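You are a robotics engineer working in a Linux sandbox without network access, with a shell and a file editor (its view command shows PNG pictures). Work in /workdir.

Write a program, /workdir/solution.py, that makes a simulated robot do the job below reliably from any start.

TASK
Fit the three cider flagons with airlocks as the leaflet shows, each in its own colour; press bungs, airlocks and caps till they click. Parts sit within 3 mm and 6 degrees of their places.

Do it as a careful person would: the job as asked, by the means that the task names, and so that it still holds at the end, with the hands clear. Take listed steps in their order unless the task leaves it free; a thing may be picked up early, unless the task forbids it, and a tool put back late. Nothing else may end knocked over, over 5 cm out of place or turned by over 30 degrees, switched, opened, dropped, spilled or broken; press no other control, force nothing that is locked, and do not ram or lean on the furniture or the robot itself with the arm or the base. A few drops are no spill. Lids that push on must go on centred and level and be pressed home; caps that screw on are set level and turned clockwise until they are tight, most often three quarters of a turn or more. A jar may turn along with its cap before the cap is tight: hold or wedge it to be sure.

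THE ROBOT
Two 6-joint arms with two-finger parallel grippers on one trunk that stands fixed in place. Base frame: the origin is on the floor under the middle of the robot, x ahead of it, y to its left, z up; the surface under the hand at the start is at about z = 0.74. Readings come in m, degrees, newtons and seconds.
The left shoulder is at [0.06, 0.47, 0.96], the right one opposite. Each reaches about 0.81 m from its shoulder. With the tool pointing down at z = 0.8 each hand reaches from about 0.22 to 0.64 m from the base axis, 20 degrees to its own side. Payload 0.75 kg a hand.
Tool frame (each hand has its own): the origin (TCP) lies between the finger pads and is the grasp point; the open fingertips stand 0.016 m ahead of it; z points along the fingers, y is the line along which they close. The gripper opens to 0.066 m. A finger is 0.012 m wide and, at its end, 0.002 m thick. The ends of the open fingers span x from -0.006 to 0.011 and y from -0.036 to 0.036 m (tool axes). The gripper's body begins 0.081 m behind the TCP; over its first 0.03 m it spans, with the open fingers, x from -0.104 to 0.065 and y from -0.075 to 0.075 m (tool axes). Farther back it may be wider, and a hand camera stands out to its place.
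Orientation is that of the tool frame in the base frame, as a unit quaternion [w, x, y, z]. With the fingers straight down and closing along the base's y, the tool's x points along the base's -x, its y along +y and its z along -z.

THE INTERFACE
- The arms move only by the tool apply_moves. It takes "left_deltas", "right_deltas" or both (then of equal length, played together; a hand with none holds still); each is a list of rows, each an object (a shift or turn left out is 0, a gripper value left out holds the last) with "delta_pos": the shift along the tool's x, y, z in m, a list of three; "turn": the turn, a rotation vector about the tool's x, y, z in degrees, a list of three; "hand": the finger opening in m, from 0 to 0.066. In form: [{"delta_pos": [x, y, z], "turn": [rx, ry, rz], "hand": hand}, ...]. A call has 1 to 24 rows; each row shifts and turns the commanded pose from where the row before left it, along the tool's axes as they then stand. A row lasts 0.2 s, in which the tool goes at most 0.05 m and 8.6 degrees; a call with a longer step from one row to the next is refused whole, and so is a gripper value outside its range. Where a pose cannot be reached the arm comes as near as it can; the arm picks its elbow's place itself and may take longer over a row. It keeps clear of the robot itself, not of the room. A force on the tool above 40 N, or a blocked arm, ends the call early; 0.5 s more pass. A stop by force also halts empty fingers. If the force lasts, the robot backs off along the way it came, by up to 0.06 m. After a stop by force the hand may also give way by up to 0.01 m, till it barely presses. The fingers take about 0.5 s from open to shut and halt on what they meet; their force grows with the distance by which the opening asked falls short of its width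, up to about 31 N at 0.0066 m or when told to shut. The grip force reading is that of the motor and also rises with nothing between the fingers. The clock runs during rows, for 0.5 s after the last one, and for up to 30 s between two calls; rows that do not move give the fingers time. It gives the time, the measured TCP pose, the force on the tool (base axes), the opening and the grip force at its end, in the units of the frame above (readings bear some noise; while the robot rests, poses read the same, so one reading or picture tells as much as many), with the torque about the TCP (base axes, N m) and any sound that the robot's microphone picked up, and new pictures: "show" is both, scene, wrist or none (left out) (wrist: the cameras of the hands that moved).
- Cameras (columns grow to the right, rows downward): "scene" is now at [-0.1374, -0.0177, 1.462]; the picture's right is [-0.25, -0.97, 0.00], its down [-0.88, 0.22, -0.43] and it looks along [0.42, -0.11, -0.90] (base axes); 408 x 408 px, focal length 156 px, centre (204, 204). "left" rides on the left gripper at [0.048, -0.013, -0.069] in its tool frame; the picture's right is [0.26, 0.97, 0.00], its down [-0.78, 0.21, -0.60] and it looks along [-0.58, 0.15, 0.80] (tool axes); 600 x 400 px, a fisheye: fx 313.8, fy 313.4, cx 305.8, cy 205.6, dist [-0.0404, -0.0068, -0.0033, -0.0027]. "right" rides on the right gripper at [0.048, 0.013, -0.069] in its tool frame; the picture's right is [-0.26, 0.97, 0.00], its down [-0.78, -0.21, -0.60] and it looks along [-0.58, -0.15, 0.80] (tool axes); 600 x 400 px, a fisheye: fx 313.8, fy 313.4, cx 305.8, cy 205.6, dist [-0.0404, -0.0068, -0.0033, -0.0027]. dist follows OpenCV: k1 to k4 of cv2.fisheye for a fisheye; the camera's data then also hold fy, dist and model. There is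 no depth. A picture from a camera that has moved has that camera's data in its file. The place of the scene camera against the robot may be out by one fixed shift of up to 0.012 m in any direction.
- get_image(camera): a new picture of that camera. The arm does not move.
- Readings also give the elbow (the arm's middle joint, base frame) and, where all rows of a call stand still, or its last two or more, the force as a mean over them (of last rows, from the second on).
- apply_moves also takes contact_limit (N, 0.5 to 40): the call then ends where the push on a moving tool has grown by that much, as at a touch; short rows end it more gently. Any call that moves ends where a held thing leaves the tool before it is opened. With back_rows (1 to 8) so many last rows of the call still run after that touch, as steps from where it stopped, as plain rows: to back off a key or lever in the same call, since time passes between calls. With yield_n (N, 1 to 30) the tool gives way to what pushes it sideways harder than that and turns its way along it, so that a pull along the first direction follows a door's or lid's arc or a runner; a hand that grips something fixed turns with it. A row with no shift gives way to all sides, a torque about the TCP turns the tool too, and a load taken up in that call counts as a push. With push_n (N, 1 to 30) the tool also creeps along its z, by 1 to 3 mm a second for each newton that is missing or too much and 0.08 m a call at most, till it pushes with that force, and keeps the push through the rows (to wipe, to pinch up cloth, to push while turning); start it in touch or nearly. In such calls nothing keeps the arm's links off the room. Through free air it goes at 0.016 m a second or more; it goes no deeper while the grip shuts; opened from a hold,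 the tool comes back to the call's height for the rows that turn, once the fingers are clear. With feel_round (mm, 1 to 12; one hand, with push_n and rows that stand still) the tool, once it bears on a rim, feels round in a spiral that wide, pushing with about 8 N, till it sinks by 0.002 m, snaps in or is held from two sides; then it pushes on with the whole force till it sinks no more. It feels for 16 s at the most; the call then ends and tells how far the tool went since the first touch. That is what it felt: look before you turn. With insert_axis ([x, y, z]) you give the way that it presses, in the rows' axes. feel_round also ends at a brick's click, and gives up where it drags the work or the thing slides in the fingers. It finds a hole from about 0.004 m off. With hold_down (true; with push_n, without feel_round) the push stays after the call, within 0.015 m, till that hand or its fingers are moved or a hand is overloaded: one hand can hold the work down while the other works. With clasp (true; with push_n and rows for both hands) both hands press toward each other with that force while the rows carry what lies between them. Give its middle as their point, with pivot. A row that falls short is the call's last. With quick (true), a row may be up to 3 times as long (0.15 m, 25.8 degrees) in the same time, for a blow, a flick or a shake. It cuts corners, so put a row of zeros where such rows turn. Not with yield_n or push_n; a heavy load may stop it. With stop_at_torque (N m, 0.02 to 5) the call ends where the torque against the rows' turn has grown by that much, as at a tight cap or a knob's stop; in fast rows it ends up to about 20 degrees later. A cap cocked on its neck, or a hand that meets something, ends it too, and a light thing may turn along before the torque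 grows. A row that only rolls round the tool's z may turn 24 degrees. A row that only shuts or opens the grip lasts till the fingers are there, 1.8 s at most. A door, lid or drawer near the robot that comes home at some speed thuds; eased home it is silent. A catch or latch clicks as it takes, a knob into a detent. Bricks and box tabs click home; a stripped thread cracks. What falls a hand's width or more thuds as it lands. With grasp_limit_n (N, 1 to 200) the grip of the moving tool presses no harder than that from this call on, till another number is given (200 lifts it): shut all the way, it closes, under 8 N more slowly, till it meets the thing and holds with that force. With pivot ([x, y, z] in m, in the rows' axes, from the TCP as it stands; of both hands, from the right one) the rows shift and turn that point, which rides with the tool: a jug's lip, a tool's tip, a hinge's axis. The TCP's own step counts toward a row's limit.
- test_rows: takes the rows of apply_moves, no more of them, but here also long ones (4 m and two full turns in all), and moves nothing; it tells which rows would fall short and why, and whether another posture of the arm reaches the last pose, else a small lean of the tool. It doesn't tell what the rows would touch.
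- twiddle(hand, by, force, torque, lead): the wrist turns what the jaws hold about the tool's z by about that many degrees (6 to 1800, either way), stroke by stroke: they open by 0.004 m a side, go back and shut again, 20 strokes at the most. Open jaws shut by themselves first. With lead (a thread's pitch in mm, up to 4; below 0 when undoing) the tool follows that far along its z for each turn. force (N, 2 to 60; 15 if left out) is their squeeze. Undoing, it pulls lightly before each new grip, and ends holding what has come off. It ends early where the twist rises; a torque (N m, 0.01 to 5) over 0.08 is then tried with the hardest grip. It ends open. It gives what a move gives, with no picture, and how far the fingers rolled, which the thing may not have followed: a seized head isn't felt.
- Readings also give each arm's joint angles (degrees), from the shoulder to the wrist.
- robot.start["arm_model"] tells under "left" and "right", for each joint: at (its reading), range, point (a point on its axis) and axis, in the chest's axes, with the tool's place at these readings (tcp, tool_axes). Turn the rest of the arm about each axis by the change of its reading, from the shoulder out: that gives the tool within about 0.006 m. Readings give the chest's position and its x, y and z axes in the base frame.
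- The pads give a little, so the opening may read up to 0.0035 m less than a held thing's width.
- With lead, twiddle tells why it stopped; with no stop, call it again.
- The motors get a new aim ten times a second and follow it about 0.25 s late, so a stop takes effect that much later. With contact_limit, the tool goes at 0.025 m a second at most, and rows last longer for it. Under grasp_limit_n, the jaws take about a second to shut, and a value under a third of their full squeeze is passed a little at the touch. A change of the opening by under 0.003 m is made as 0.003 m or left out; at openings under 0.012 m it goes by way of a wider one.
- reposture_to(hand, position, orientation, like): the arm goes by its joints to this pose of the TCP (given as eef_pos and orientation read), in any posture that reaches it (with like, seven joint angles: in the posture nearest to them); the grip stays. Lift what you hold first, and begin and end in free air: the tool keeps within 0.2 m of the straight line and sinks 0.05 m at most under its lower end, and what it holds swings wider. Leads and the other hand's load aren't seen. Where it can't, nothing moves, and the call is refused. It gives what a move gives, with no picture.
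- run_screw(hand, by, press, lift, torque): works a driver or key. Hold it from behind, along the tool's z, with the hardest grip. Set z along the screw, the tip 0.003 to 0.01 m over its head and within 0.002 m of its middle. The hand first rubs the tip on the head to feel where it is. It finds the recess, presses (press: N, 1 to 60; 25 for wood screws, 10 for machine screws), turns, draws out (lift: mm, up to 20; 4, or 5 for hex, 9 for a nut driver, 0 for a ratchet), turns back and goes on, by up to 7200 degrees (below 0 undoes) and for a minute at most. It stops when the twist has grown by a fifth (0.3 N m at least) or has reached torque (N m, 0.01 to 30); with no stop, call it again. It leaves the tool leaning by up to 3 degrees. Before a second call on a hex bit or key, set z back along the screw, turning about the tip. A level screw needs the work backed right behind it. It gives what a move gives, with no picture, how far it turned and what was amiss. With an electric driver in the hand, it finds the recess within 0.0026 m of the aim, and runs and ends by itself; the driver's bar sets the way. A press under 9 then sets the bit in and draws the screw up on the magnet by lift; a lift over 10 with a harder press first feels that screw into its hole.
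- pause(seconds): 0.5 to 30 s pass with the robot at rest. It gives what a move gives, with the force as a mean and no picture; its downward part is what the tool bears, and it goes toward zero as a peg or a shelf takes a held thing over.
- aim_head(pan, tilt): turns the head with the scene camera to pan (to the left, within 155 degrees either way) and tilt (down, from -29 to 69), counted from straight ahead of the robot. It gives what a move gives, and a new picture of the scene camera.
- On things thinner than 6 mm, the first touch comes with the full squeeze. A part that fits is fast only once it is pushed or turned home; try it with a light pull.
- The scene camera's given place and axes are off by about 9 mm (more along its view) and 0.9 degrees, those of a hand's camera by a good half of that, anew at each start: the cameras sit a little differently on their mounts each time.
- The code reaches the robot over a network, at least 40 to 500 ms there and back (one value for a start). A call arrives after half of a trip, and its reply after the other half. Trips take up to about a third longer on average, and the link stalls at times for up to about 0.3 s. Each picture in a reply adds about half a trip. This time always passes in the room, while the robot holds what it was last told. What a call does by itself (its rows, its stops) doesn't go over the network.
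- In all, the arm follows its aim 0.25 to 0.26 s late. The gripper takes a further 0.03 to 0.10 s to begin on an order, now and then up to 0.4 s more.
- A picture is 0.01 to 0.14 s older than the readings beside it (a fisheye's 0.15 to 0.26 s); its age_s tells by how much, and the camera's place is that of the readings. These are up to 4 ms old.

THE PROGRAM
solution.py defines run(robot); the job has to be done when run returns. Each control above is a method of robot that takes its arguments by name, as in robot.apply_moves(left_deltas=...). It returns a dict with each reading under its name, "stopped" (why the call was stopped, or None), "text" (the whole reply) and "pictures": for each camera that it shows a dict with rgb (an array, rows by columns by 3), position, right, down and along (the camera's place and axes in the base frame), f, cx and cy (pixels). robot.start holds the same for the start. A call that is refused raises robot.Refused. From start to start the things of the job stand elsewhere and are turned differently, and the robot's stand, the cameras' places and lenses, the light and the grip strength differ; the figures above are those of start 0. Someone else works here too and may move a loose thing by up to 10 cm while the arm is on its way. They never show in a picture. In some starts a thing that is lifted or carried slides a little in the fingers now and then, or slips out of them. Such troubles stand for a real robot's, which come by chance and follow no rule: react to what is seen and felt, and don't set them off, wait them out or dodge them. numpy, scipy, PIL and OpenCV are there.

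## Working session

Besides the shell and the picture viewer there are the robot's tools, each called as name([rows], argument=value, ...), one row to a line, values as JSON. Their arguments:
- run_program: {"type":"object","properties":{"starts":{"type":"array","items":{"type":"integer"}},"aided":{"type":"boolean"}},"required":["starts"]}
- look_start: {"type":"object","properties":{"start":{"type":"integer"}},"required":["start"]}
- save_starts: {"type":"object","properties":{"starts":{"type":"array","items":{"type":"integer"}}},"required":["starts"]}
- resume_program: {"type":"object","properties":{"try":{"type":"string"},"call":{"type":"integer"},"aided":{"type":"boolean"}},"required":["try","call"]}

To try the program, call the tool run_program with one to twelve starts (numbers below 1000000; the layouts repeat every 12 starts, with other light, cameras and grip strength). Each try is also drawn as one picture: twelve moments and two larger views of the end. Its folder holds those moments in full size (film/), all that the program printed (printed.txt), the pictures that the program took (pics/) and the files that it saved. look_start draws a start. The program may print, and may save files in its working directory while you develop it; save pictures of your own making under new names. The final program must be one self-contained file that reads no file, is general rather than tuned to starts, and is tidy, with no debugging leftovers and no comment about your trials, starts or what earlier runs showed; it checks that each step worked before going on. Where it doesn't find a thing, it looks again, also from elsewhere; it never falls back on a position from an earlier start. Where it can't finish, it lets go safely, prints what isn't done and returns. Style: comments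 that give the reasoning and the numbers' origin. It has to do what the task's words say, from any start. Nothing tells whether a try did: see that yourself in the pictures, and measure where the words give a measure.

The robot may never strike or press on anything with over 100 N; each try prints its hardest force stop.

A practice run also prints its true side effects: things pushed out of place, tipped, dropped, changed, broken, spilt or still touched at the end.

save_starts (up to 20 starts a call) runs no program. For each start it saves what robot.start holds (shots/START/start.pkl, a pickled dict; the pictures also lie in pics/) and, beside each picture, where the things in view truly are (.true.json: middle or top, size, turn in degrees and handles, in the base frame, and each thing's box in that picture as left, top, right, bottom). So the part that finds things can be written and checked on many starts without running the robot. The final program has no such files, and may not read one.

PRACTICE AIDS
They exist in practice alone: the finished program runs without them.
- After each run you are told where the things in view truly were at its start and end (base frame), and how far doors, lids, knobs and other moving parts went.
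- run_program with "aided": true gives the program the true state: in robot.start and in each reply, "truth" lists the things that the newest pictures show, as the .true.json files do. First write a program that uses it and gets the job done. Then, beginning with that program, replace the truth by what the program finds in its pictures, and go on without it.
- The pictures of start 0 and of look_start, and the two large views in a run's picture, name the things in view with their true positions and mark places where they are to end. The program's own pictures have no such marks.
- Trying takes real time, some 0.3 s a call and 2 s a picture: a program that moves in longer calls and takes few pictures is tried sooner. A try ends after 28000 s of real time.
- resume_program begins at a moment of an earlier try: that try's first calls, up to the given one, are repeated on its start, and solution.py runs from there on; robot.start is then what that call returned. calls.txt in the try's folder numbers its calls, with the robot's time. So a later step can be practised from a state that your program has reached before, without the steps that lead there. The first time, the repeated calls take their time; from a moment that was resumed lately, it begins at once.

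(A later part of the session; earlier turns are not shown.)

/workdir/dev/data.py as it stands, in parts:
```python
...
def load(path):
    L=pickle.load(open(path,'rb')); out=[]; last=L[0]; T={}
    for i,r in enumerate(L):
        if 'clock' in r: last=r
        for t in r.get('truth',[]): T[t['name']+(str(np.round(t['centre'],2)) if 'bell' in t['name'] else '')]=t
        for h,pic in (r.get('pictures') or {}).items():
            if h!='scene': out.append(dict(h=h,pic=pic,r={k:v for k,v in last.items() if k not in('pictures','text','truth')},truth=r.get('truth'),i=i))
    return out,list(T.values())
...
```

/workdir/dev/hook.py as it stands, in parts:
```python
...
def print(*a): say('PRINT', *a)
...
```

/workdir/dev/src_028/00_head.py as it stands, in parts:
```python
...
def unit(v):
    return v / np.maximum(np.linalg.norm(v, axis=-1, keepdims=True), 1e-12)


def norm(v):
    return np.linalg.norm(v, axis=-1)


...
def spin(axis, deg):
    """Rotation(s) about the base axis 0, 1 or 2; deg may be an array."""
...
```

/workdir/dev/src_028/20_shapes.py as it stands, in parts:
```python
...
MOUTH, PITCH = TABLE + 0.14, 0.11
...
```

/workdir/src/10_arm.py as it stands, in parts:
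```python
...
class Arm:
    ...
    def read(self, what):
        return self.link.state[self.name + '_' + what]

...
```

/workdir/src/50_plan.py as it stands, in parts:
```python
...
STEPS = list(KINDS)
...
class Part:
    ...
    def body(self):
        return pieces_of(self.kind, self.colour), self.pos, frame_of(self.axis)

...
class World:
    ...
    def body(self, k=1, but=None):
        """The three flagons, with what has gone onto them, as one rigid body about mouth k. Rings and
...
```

View /workdir/v/a.png

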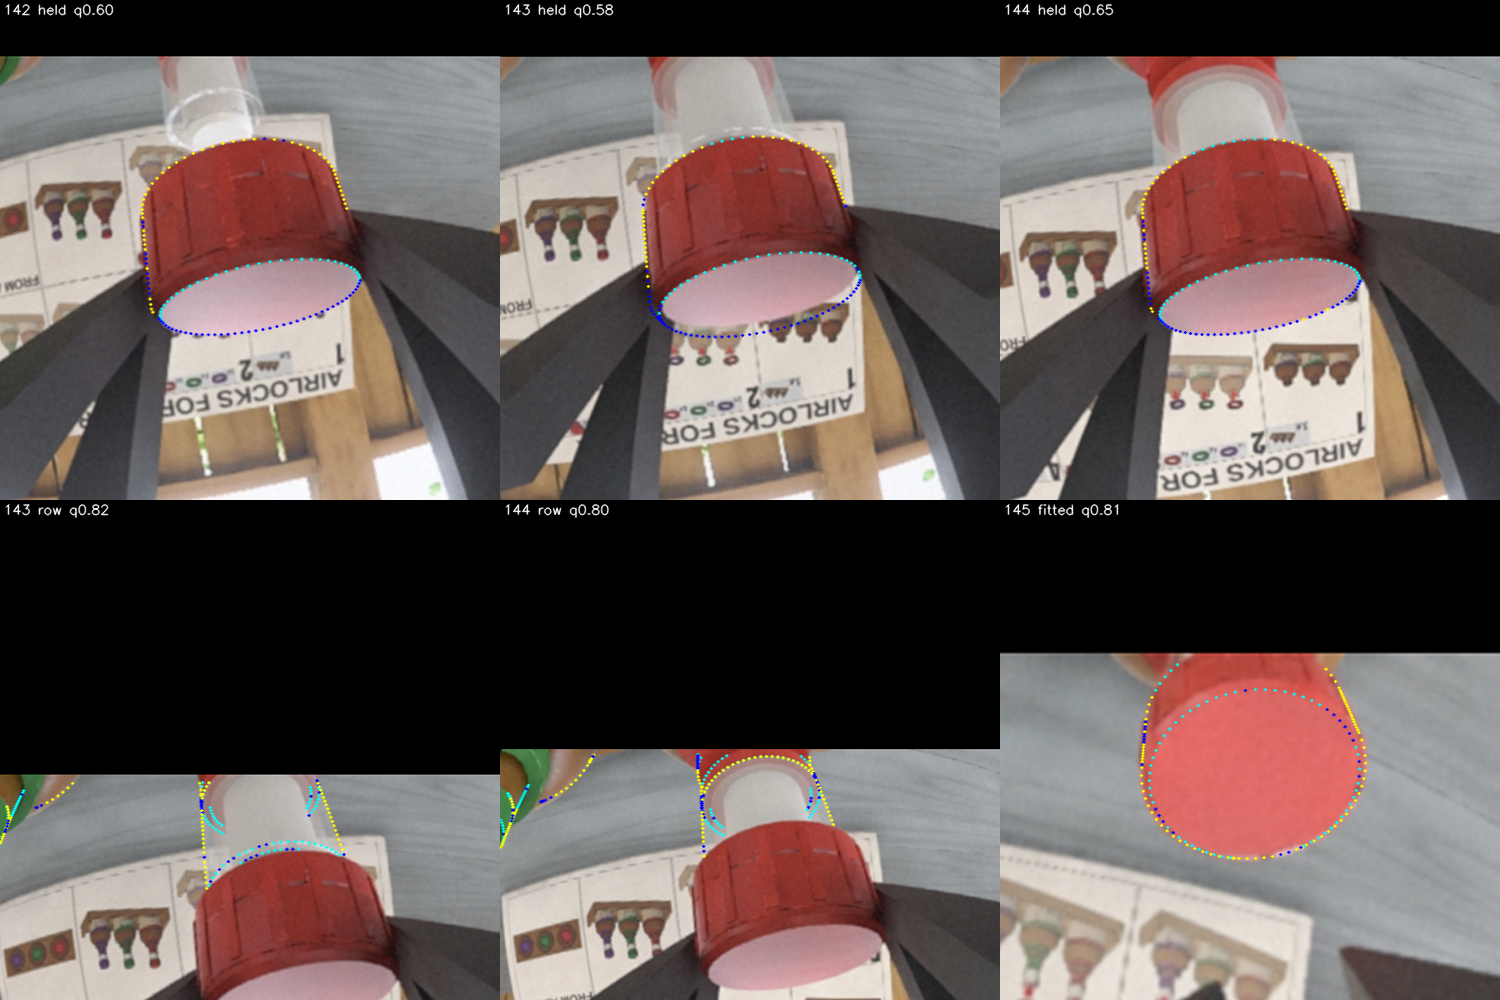

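```bash
cd /workdir/dev; cat > s1.py <<'E'
from lib import *
import collections
def true_of(truth,name,near,body):
    kind=name.split()[-1]
    if kind=='flagon':
        t=[t for t in truth if t['name']=='flagon carrier']
        return np.r_[t[0]['centre'][:2],MOUTH]+spin(2,t[0]['yaw']+90)@-body[0][1][2] if t else None
    ts=[t for t in truth if t['name'].endswith(kind) and (kind=='bell' or t['name'].startswith(name.split()[0]))]
    return np.array(min(ts,key=lambda t:norm(np.array(t['centre'])-near))['centre']) if ts else None
def groups(run):
    D=pickle.load(open(f'/workdir/runs/{run}/d.pkl','rb')); G=collections.defaultdict(lambda:collections.defaultdict(list))
    for f in D['fits']:
        if f['who'] in('see_row','see_held','see_fitted'): G[f['n']][f['who']].append(f)
    return D,G
def err(D,f,pos=None):
    pos=f['fit'][0] if pos is None else pos; b=f['body']; t=true_of(D['looks'][f['n']]['truth'],'%s %s'%(b[0][0][1],b[0][0][0]),pos,b)
    return None if t is None else (pos-t)*1000
if __name__=='__main__':
  rows=[]
  for run in sys.argv[1:]:
    D,G=groups(run)
    for n,g in G.items():
        for who in('see_held','see_fitted'):
            if g[who] and g['see_row']:
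                a=max(g[who],key=lambda f:f['fit'][3]); b=max(g['see_row'],key=lambda f:f['fit'][3]); ea,eb=err(D,a),err(D,b)
                if ea is not None and eb is not None: rows.append((run,n,who,a['body'][0][0][0],a['fit'][3],a['fit'][4],b['fit'][3],b['fit'][4],ea-eb))
  for who in('see_held','see_fitted'):
    for kind in STEPS:
        E=np.array([r[-1] for r in rows if r[2:4]==(who,kind)]); print(who,kind,len(E),'xy',np.percentile(norm(E[:,:2]),[50,90,99]),'z',np.percentile(E[:,2],[1,10,50,90,99]))
  for r in rows:
    if norm(r[-1][:2])>2.4 or abs(r[-1][2])>2.5 or r[7]<120 or r[4]<.55 or r[6]<.6: print(*r[:4],'q %.2f n %d row q %.2f n %d'%r[4:8],r[8].round(1))
E
python s1.py 029_start{1,3,4,6} 030_start{4,5,8,9,10}
```

```text
see_held ring 82 xy [0.69 1.38 1.78] z [-4.93 -0.92 -0.22  0.18  0.63]
see_held bung 83 xy [0.9  1.84 2.34] z [-2.68 -1.52 -0.86  0.06  0.48]
see_held airlock 87 xy [0.74 1.31 1.86] z [-1.43 -0.56  0.03  0.89  1.43]
see_held bell 94 xy [0.73 1.28 1.78] z [-0.77 -0.44  0.14  0.75  1.32]
see_held cap 77 xy [1.05 1.65 2.06] z [-2.41 -1.57 -0.84 -0.16  0.84]
see_fitted ring 27 xy [0.59 1.12 1.24] z [-1.43 -1.12 -0.75 -0.15  0.65]
see_fitted bung 27 xy [0.84 1.17 1.62] z [-1.81 -1.48 -1.02  0.03  0.49]
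see_fitted airlock 38 xy [0.54 1.2  1.49] z [-0.47 -0.38 -0.03  0.33  1.25]
see_fitted bell 26 xy [0.64 1.15 1.6 ] z [-0.44 -0.21  0.27  0.77  1.41]
see_fitted cap 35 xy [0.77 1.51 3.67] z [-2.14 -1.76 -0.99 -0.22  4.07]
029_start1 73 see_held bung q 0.94 n 133 row q 0.78 n 146 [ 1.9  1.5 -2.5]
029_start3 141 see_held cap q 0.86 n 115 row q 0.74 n 648 [ 1.2  0.6 -2.8]
029_start6 46 see_held ring q 0.93 n 196 row q 0.73 n 126 [-1.3  1.2 -3.8]
029_start6 68 see_held bung q 0.86 n 122 row q 0.74 n 112 [ 0.   0.1 -0.6]
029_start6 147 see_fitted cap q 0.94 n 148 row q 0.63 n 88 [ 0.4  0.7 -0.3]
030_start4 79 see_held bung q 0.85 n 118 row q 0.92 n 165 [ 0.1 -0.6 -3.1]
030_start5 22 see_held ring q 0.87 n 182 row q 0.58 n 143 [ 1.3 -0.9 -4.8]
030_start5 23 see_held ring q 0.89 n 185 row q 0.62 n 139 [ 1.1 -0.6 -5.4]
030_start8 37 see_held ring q 0.95 n 206 row q 0.79 n 89 [ 0.2  0.6 -1. ]
030_start8 38 see_held ring q 0.96 n 209 row q 0.79 n 99 [-0.  -0.   0.2]
030_start9 75 see_fitted bung q 0.70 n 96 row q 0.79 n 85 [ 0.8  0.5 -1.5]
030_start9 116 see_held bell q 0.95 n 166 row q 0.57 n 230 [ 0.2  0.5 -0. ]
030_start9 145 see_fitted cap q 0.81 n 129 row q 0.70 n 55 [-3.2  3.2  5.8]
030_start10 58 see_held bung q 0.85 n 123 row q 0.72 n 114 [-0.2 -0.1 -2.6]
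030_start10 107 see_held bell q 0.91 n 138 row q 0.82 n 58 [ 0.2 -3.6  2.3]
```

```bash
cd /workdir/dev; cat > s2.py <<'E'
from lib import *
import re
for run in sys.argv[1:]:
    D=pickle.load(open(f'/workdir/runs/{run}/d.pkl','rb')); C=D['calls']; L=open(f'/workdir/runs/{run}/log.txt').read().split('\n'); cur=None
    for i,l in enumerate(L):
        w=l.split()
        if len(w)>3 and w[1] in('press','press_home'): kind=w[3]; a=L[i+1].split(); cur=dict(kind=kind,arm=a[2],lean=a[4],calls=[]) if a[1]=='arrive' else None
        elif cur and len(w)>1 and (w[1]=='push' or w[1].startswith('go')): cur['calls']=(cur['calls'] if w[1]=='push' else [])+[int(w[0])]
        elif cur and '!!' in l and 'snap' in l:
            n=int(w[0]); cs=[c for c in cur['calls'] if c<n]; h=cur['arm']; g=lambda c,k:np.array(C[c-1][h+'_'+k]); F=lambda c:np.array(C[c-1].get(h+'_mean force',C[c-1][h+'_ft_force']))
            d=(g(cs[-1],'eef_pos')-g(cs[0],'eef_pos'))*1000; out=unit((g(n,'eef_pos')-[.06,-.47 if h=='right' else .47,0])[:2])
            print(run[-6:],cur['kind'][:4],'lean',cur['lean'],'pushes',len(cs),'Fz %.0f->%.0f'%(F(cs[-1])[2],F(n)[2]),'out %.1f dz %.1f'%(d[:2]@out,d[2]),'dq',(g(cs[-1],'joint angles')-g(cs[0],'joint angles'))[[1,3,5]].round(1),'POP'*('pop' in l)); cur=None
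E
python s2.py 022_start2 030_start{4,5,8,9,10} | sort -k2,2 -s
```

```text
start2 airl lean 10 pushes 5 Fz 15->19 out -1.3 dz -0.4 dq [-0.5  1.  -0.6] 
start2 airl lean 10 pushes 3 Fz 17->18 out 0.3 dz -0.4 dq [-0.1  0.1 -0.3] 
start2 airl lean 20 pushes 4 Fz 15->14 out -1.4 dz -0.2 dq [-0.5  0.9 -0.5] 
start4 airl lean 20 pushes 4 Fz 16->18 out -2.3 dz -0.9 dq [-0.8  1.6 -0.9] 
start4 airl lean 10 pushes 1 Fz 15->13 out 0.0 dz 0.0 dq [0. 0. 0.] 
start4 airl lean 20 pushes 6 Fz 17->15 out -2.9 dz -0.9 dq [-1.   1.8 -1. ] 
start5 airl lean 10 pushes 6 Fz 12->16 out -1.5 dz -0.2 dq [-0.5  0.9 -0.4] 
start5 airl lean 10 pushes 3 Fz 18->18 out 0.1 dz -0.1 dq [ 0.   0.  -0.1] 
start5 airl lean 20 pushes 5 Fz 12->20 out -3.8 dz -1.2 dq [-0.3  0.6  0.6] 
start8 airl lean 10 pushes 3 Fz 18->20 out 0.8 dz -0.6 dq [ 0.   0.1 -0.4] 
start8 airl lean 10 pushes 3 Fz 15->18 out -0.6 dz -0.2 dq [0.  0.  0.1] 
start8 airl lean 10 pushes 3 Fz 16->20 out 0.8 dz -0.7 dq [-0.1  0.2 -0.5] 
start9 airl lean 10 pushes 3 Fz 14->18 out 0.1 dz -0.3 dq [-0.1  0.3 -0.2] 
start9 airl lean 10 pushes 2 Fz 13->18 out 0.4 dz -0.2 dq [ 0.   0.1 -0.3] 
start9 airl lean 20 pushes 5 Fz 18->19 out -1.7 dz -0.9 dq [-0.5  1.  -0.5] 
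tart10 airl lean 20 pushes 7 Fz 14->21 out -3.7 dz -1.6 dq [-0.7  1.7 -0.5] 
tart10 airl lean 10 pushes 3 Fz 18->19 out -0.1 dz -0.4 dq [-0.1  0.1 -0.1] 
tart10 airl lean 10 pushes 3 Fz 15->18 out 0.6 dz -0.5 dq [-0.1  0.3 -0.5] 
start2 bung lean 10 pushes 4 Fz 18->21 out -0.3 dz -0.3 dq [0.  0.1 0. ] 
start2 bung lean 10 pushes 5 Fz 20->21 out 0.3 dz -0.9 dq [-0.1  0.4 -0.7] 
start2 bung lean 15 pushes 5 Fz 16->22 out -0.0 dz -0.7 dq [ 0.1 -0.1  0.2] 
start4 bung lean 15 pushes 5 Fz 20->21 out -0.5 dz -0.9 dq [ 0.2 -0.1  0.2] 
start4 bung lean 10 pushes 4 Fz 15->19 out -0.2 dz -0.4 dq [0. 0. 0.] 
start4 bung lean 15 pushes 6 Fz 14->21 out 1.3 dz -0.7 dq [ 0.4 -0.5  0.1] 
start5 bung lean 10 pushes 4 Fz 16->17 out 0.0 dz -0.4 dq [ 0.   0.1 -0.1] 
start5 bung lean 10 pushes 5 Fz 18->23 out -0.6 dz -1.9 dq [ 0.   0.3 -0.4] 
start5 bung lean 15 pushes 7 Fz 20->20 out -1.2 dz -1.7 dq [-0.1  0.6 -0.4] 
start8 bung lean 10 pushes 6 Fz 21->21 out -0.7 dz -1.2 dq [0.1 0.1 0. ] 
start8 bung lean 10 pushes 5 Fz 18->21 out 0.0 dz -0.7 dq [ 0.   0.1 -0.2] 
start8 bung lean 10 pushes 4 Fz 20->21 out 0.5 dz -0.5 dq [ 0.   0.2 -0.4] 
start9 bung lean 10 pushes 7 Fz 17->21 out -1.2 dz -1.4 dq [-0.2  0.5 -0.2] 
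start9 bung lean 10 pushes 5 Fz 20->22 out 0.3 dz -0.9 dq [-0.1  0.3 -0.4] 
start9 bung lean 20 pushes 5 Fz 20->20 out -0.5 dz -0.7 dq [-0.3  0.8 -0.6] 
tart10 bung lean 15 pushes 5 Fz 21->17 out -0.2 dz -0.8 dq [-0.1  0.4 -0.4] 
tart10 bung lean 10 pushes 6 Fz 21->22 out -0.7 dz -1.1 dq [-0.2  0.4 -0.4] 
tart10 bung lean 10 pushes 5 Fz 17->22 out -0.5 dz -0.5 dq [-0.2  0.5 -0.5] 
start2 cap lean 10 pushes 4 Fz 10->14 out -1.1 dz -0.5 dq [0.  0.1 0.2] POP
start2 cap lean 10 pushes 2 Fz 10->13 out 0.3 dz -1.2 dq [ 0.   0.3 -0.3] 
start2 cap lean 20 pushes 1 Fz 4->2 out 0.0 dz 0.0 dq [0. 0. 0.] 
start4 cap lean 20 pushes 3 Fz 13->15 out -1.1 dz -2.2 dq [-0.4  1.3 -0.9] 
start4 cap lean 10 pushes 1 Fz 6->12 out 0.0 dz 0.0 dq [0. 0. 0.] 
start4 cap lean 20 pushes 10 Fz 17->19 out -4.2 dz -0.5 dq [-1.2  2.2 -0.8] 
start5 cap lean 10 pushes 3 Fz 6->8 out -1.1 dz -0.2 dq [-0.1  0.2  0.1] 
start5 cap lean 10 pushes 2 Fz 8->11 out -0.1 dz -0.3 dq [0.1 0.  0. ] 
start5 cap lean 20 pushes 5 Fz 11->12 out -2.3 dz -1.2 dq [-0.6  1.1 -0.3] 
start8 cap lean 10 pushes 1 Fz 9->13 out 0.0 dz 0.0 dq [0. 0. 0.] 
start8 cap lean 10 pushes 3 Fz 10->15 out -0.2 dz -0.6 dq [0.1 0.1 0.1] 
start8 cap lean 10 pushes 1 Fz 8->13 out 0.0 dz 0.0 dq [0. 0. 0.] 
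start9 cap lean 10 pushes 7 Fz 11->11 out -2.8 dz -0.6 dq [-0.5  1.1 -0.5] 
start9 cap lean 10 pushes 1 Fz 4->13 out 0.0 dz 0.0 dq [0. 0. 0.] 
start9 cap lean 25 pushes 3 Fz 13->7 out -1.4 dz -0.7 dq [-0.4  0.8 -0.4] 
tart10 cap lean 20 pushes 5 Fz 11->6 out -1.7 dz -1.6 dq [-0.7  1.7 -1. ] 
tart10 cap lean 10 pushes 3 Fz 12->5 out -1.1 dz -0.7 dq [-0.1  0.5 -0.2] 
tart10 cap lean 10 pushes 4 Fz 7->15 out -1.5 dz -0.7 dq [-0.3  0.6 -0.2] POP
```

```bash
cd /workdir && wc -l src/*.py && cat src/00_head.py src/10_arm.py
```

```text
   75 src/00_head.py
  202 src/10_arm.py
   93 src/20_shapes.py
  218 src/30_view.py
  246 src/40_find.py
  421 src/50_plan.py
  593 src/60_job.py
 1848 total
import contextlib
import copy
import itertools
from collections import namedtuple

import cv2
import numpy as np
from scipy.spatial import ConvexHull
from scipy.spatial.transform import Rotation

MM = 0.001
UP = np.array([0.0, 0.0, 1.0])
TABLE = 0.74


def unit(v):
    return v / np.maximum(np.linalg.norm(v, axis=-1, keepdims=True), 1e-12)


def norm(v):
    return np.linalg.norm(v, axis=-1)


def ramp(x, zero, one):
    return np.clip((x - zero) / (one - zero), 0, 1)


def wrap(deg):
    return (deg + 180.0) % 360.0 - 180.0


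def spin(axis, deg):
    """Rotation(s) about the base axis 0, 1 or 2; deg may be an array."""
    a = np.radians(np.asarray(deg, float))
    i, j = (axis + 1) % 3, (axis + 2) % 3
    R = np.zeros(a.shape + (3, 3))
    R[..., axis, axis] = 1
    R[..., i, i] = R[..., j, j] = np.cos(a)
    R[..., j, i] = np.sin(a)
    R[..., i, j] = -np.sin(a)
    return R


def turn_by(rotvec):
    return Rotation.from_rotvec(rotvec).as_matrix()


def turn_of(R):
    return Rotation.from_matrix(R).as_rotvec()


def angle(a, b):
    return np.degrees(np.arccos(np.clip(np.sum(unit(a) * unit(b), -1), -1, 1)))


def heading(deg):
    return spin(2, deg)[..., 0]


def bearing(v):
    return np.degrees(np.arctan2(v[..., 1], v[..., 0]))


def frame_of(axis):
    """Any axes whose z is the given one."""
    z = unit(axis)
    x = unit(np.cross([0.0, 1.0, 0.0] if abs(z[1]) < 0.8 else [1.0, 0.0, 0.0], z))
    return np.column_stack([x, np.cross(z, x), z])


def attitude(yaw, lean):
    """Tool axes with a level closing line: fingers down, then leaning toward the heading yaw.
    With a positive lean the hand camera is on the under side."""
    return spin(2, yaw) @ spin(1, -np.asarray(lean, float)) @ np.diag([-1.0, 1.0, -1.0])


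# ---------------------------------------------------------------- the arms
# Link lengths as robot.start["arm_model"] gives them.
UPPER = np.array([0.06, 0.0, 0.3])
FORE, HAND = 0.3, 0.1997
LOW = np.array([-172, -100, 20, -172, 8, -173])
HIGH = np.array([172, 69.5, 170, 172, 123, 173])
# Degrees that each joint gives per N m, from pressing on the table.
GIVE = np.array([0.2, 0.22, 0.22, 0.48, 0.48, 0.48])


class Setback(Exception):
    """Something went otherwise than planned; the job goes on after a fresh look."""


def links(shoulder, q):
    """Elbow, wrist, TCP, tool axes and the six joint axes for joint angles q (..., 6)."""
    R1 = spin(2, q[..., 0])
    R2 = R1 @ spin(1, q[..., 1])
    R3 = R2 @ spin(1, q[..., 2] - 90)
    R4 = R3 @ spin(0, q[..., 3])
    R5 = R4 @ spin(1, q[..., 4])
    R6 = R5 @ spin(0, q[..., 5])
    elbow = shoulder + R2 @ UPPER
    wrist = elbow + FORE * R3[..., 0]
    axes = np.stack([R1[..., 2], R1[..., 1], R1[..., 1], R3[..., 0], R4[..., 1], R5[..., 0]], -2)
    return elbow, wrist, wrist + HAND * R6[..., 0], R6 @ spin(1, 90), axes


def joints_for(shoulder, p, R, flip=1):
    """Closed-form inverse of links, elbow up; NaN where the wrist is out of reach."""
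    w = p - HAND * R[..., 2] - shoulder
    d, upper = norm(w), norm(UPPER)
    crook = np.degrees(np.arctan2(UPPER[0], UPPER[2]))
    with np.errstate(invalid='ignore'):
        rise = np.arctan2(w[..., 2], norm(w[..., :2])) + np.arccos((upper**2 + d * d - FORE**2) / (2 * upper * d))
        bend = np.pi - np.arccos((upper**2 + FORE**2 - d * d) / (2 * upper * FORE))
    q1, q2, q3 = bearing(w), 90 - np.degrees(rise) - crook, np.degrees(bend) + crook
    M = np.swapaxes(spin(2, q1) @ spin(1, q2 + q3 - 90), -1, -2) @ R @ spin(1, -90)
    wrist = [np.arctan2(flip * M[..., 1, 0], -flip * M[..., 2, 0]), flip * np.arccos(np.clip(M[..., 0, 0], -1, 1)),
             np.arctan2(flip * M[..., 0, 1], flip * M[..., 0, 2])]
    return np.stack([q1, q2, q3] + [np.degrees(a) for a in wrist], -1)


class Arm:
    """One arm, steered by its joints: the rows are differences along a joint path."""

    def __init__(self, link, name):
        self.link, self.name = link, name
        self.side = 1 if name == 'right' else -1
        self.shoulder = np.array([0.06, -0.47 * self.side, 0.96])
        self.error = np.zeros(12)   # joint zeros (rad), then shift (m) and turn (rad) of the stand
        camera, (tcp, R) = link.state['pictures'][name], self.pose()
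        self.lens = R.T @ (camera['position'] - tcp)
        self.lens_axes = turn_by(turn_of(R.T @ np.column_stack([camera[k] for k in ('right', 'down', 'along')])))
        self.aim, self.adrift = self.q, True
        self.slack = np.zeros((2, 6))
        self.shunned = []           # postures in which something has just gone wrong

    def read(self, what):
        return self.link.state[self.name + '_' + what]

    @property
    def q(self):
        """The joint readings (steps of 0.1 degrees), sharpened by the finer TCP reading."""
        a = self.read('joint angles')
        q = np.array([self.side * a[0], a[1], a[3], self.side * a[4], a[5], self.side * a[6]], float)
        J = self.jacobian(q)[:3]
        miss = np.array(self.read('eef_pos')) - links(self.shoulder, q)[2]
        return q + np.degrees(J.T @ np.linalg.solve(J @ J.T + 0.03**2 * np.eye(3), miss))

    def jacobian(self, q, point=None):
        elbow, wrist, tcp, _, axes = links(self.shoulder, q)
        centres = np.array([self.shoulder, self.shoulder, elbow, wrist, wrist, wrist])
        return np.vstack([np.cross(axes, (tcp if point is None else point) - centres).T, axes.T])

    def frame(self, q=None):
        """Elbow, wrist, TCP and tool axes where they truly are, by the calibration."""
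        q = self.q if q is None else q
        elbow, wrist, tcp, R, _ = links(np.zeros(3), q + np.degrees(self.error[:6]))
        B, at = turn_by(self.error[9:]), self.shoulder + self.error[6:9]
        return elbow @ B.T + at, wrist @ B.T + at, tcp @ B.T + at, B @ R

    def pose(self, q=None):
        return self.frame(q)[2:]

    def solve(self, p, R, flip=1):
        B, at = turn_by(self.error[9:]), self.shoulder + self.error[6:9]
        return joints_for(np.zeros(3), (p - at) @ B, B.T @ R, flip) - np.degrees(self.error[:6])

    def lag(self, q):
        """Reading minus aim at rest, after a joint has gone forward (row 0) or back (row 1).
        Friction holds each joint within this band; the shoulder's widens with the reach."""
        reach = norm(links(self.shoulder, q)[1][:2] - self.shoulder[:2])
        return np.array([[-0.15, 0.1, -0.15, -0.15, -0.05, -0.2],
                         [0.15, 0.8 + 3.6 * reach, 0.75, 0.15, 0.5, 0.2]]) + self.slack

    def rows(self, path, stride=0.04):
        rows = []
        for goal in path:
            start = self.aim
            tcp, R = links(self.shoulder, np.linspace(start, goal, 9))[2:4]
            swing = np.degrees(norm(turn_of(np.swapaxes(R[:-1], 1, 2) @ R[1:]))).max()
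            count = int(8 * max(norm(np.diff(tcp, axis=0)).max() / stride, swing / 7.5,
                                np.abs(goal - start).max() / 8 / 9)) + 1
            tcp, R = links(self.shoulder, np.linspace(start, goal, count + 1))[2:4]
            for i in range(count):
                rows.append({'delta_pos': (R[i].T @ (tcp[i + 1] - tcp[i])).tolist(),
                             'turn': np.degrees(turn_of(R[i].T @ R[i + 1])).tolist()})
            self.aim = np.array(goal, float)
        return rows

    def play(self, rows, **options):
        """The rows, 24 to a call. Whatever cuts a call short also resets the commanded pose."""
        for i in range(0, len(rows), 24):
            reply = self.link.call('apply_moves', **{self.name + '_deltas': rows[i:i + 24]}, **options)
            if reply['stopped'] or 'out of reach' in reply['text']:
                self.aim, self.adrift = self.q, True
            if reply['stopped']:
                raise Setback(reply['stopped'])
        return reply

    def sync(self):
        """Rows are relative. In free air, one absolute move to where the arm is makes its aim known."""
        if self.adrift:
            q = self.q - self.lag(self.q).mean(0)
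            tcp, R = links(self.shoulder, q)[2:4]
            x, y, z, w = Rotation.from_matrix(R).as_quat().tolist()
            like = [self.side * q[0], q[1], 0, q[2], self.side * q[3], q[4], self.side * q[5]]
            with contextlib.suppress(self.link.robot.Refused):
                self.link.call('reposture_to', hand=self.name, position=tcp.tolist(), orientation=[w, x, y, z],
                               like=[float(a) for a in like])
                self.aim, self.adrift = q, False

    def bend(self, force):
        """How far each joint's aim has to lead for the TCP to push with this force (N)."""
        return GIVE * (self.jacobian(self.q)[:3].T @ force)

    def follow(self, path, stride=0.04, load=np.zeros(3)):
        """Go through these joint readings. A moving joint's aim leads by its friction; a joint
        that is to stay is aimed at the middle of its band, where the aim's jitter can't stir it."""
        at, aims = self.q, []
        for goal in path:
            band = self.lag(goal)
            way = np.where(np.abs(goal - at) > 0.05, np.sign(goal - at), 0)
            aims.append(goal - band.mean(0) - way * (band[0] - band[1]) / 2 + self.bend(load))
            at = np.where(way != 0, goal, at)
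        self.play(self.rows(aims, stride) + [{}])
        miss = self.q - at
        if not self.adrift and np.abs(miss).max() < 1 and not load.any():
            self.slack += 0.15 * miss * np.array([way > 0, way < 0])

    def go(self, places, R, load=np.zeros(3)):
        """Take the TCP slowly through these places; gives by how much it misses the last."""
        path = self.solve(np.reshape(places, (-1, 3)), R)
        if not ((path >= LOW) & (path <= HIGH)).all():
            raise Setback('a place is out of reach')
        self.follow(path, 0.02, load)
        miss = self.pose()[0] - np.reshape(places, (-1, 3))[-1]
        if self.adrift and norm(miss) > 5 * MM:
            raise Setback('the arm fell short')
        return miss

    def settle(self, places, R, within=0.8 * MM):
        """Each move ends some tenths of a millimetre off by chance, so the last is made again if need be."""
        miss = self.go(places, R)
        for _ in range(4):
            if norm(miss) > within:
                miss = self.go(np.reshape(places, (-1, 3))[-1], R)
        return miss

    def ease(self):
        """Take the push off: the arm is soft, and would spring through what it leans on."""
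        self.follow([self.q])

    def push(self, force):
        self.play(self.rows([self.aim + self.bend(force)]) + [{}, {}])

    @property
    def force(self):
        return np.array(self.link.state.get(self.name + '_mean force', self.read('ft_force')))

    def grip(self, width, limit=200):
        self.play([{'hand': float(width)}, {}], grasp_limit_n=limit)
        return self.read('width')

    def look(self):
        return View(self, self.play([{}], show='wrist')['pictures'][self.name])


class Link:
    """The robot, with its newest readings. caught counts the snaps heard while the hands were at
    work on each flagon, less the pops with which a joint comes apart again."""

    def __init__(self, robot):
        self.robot, self.state, self.flagon, self.caught = robot, robot.start, 0, [0, 0, 0]

    def call(self, name, **arguments):
        self.state = getattr(self.robot, name)(**arguments)
        heard = str(self.state.get('heard'))
        self.caught[self.flagon] += heard.count('snap') - heard.count('pop')
        return self.state
```

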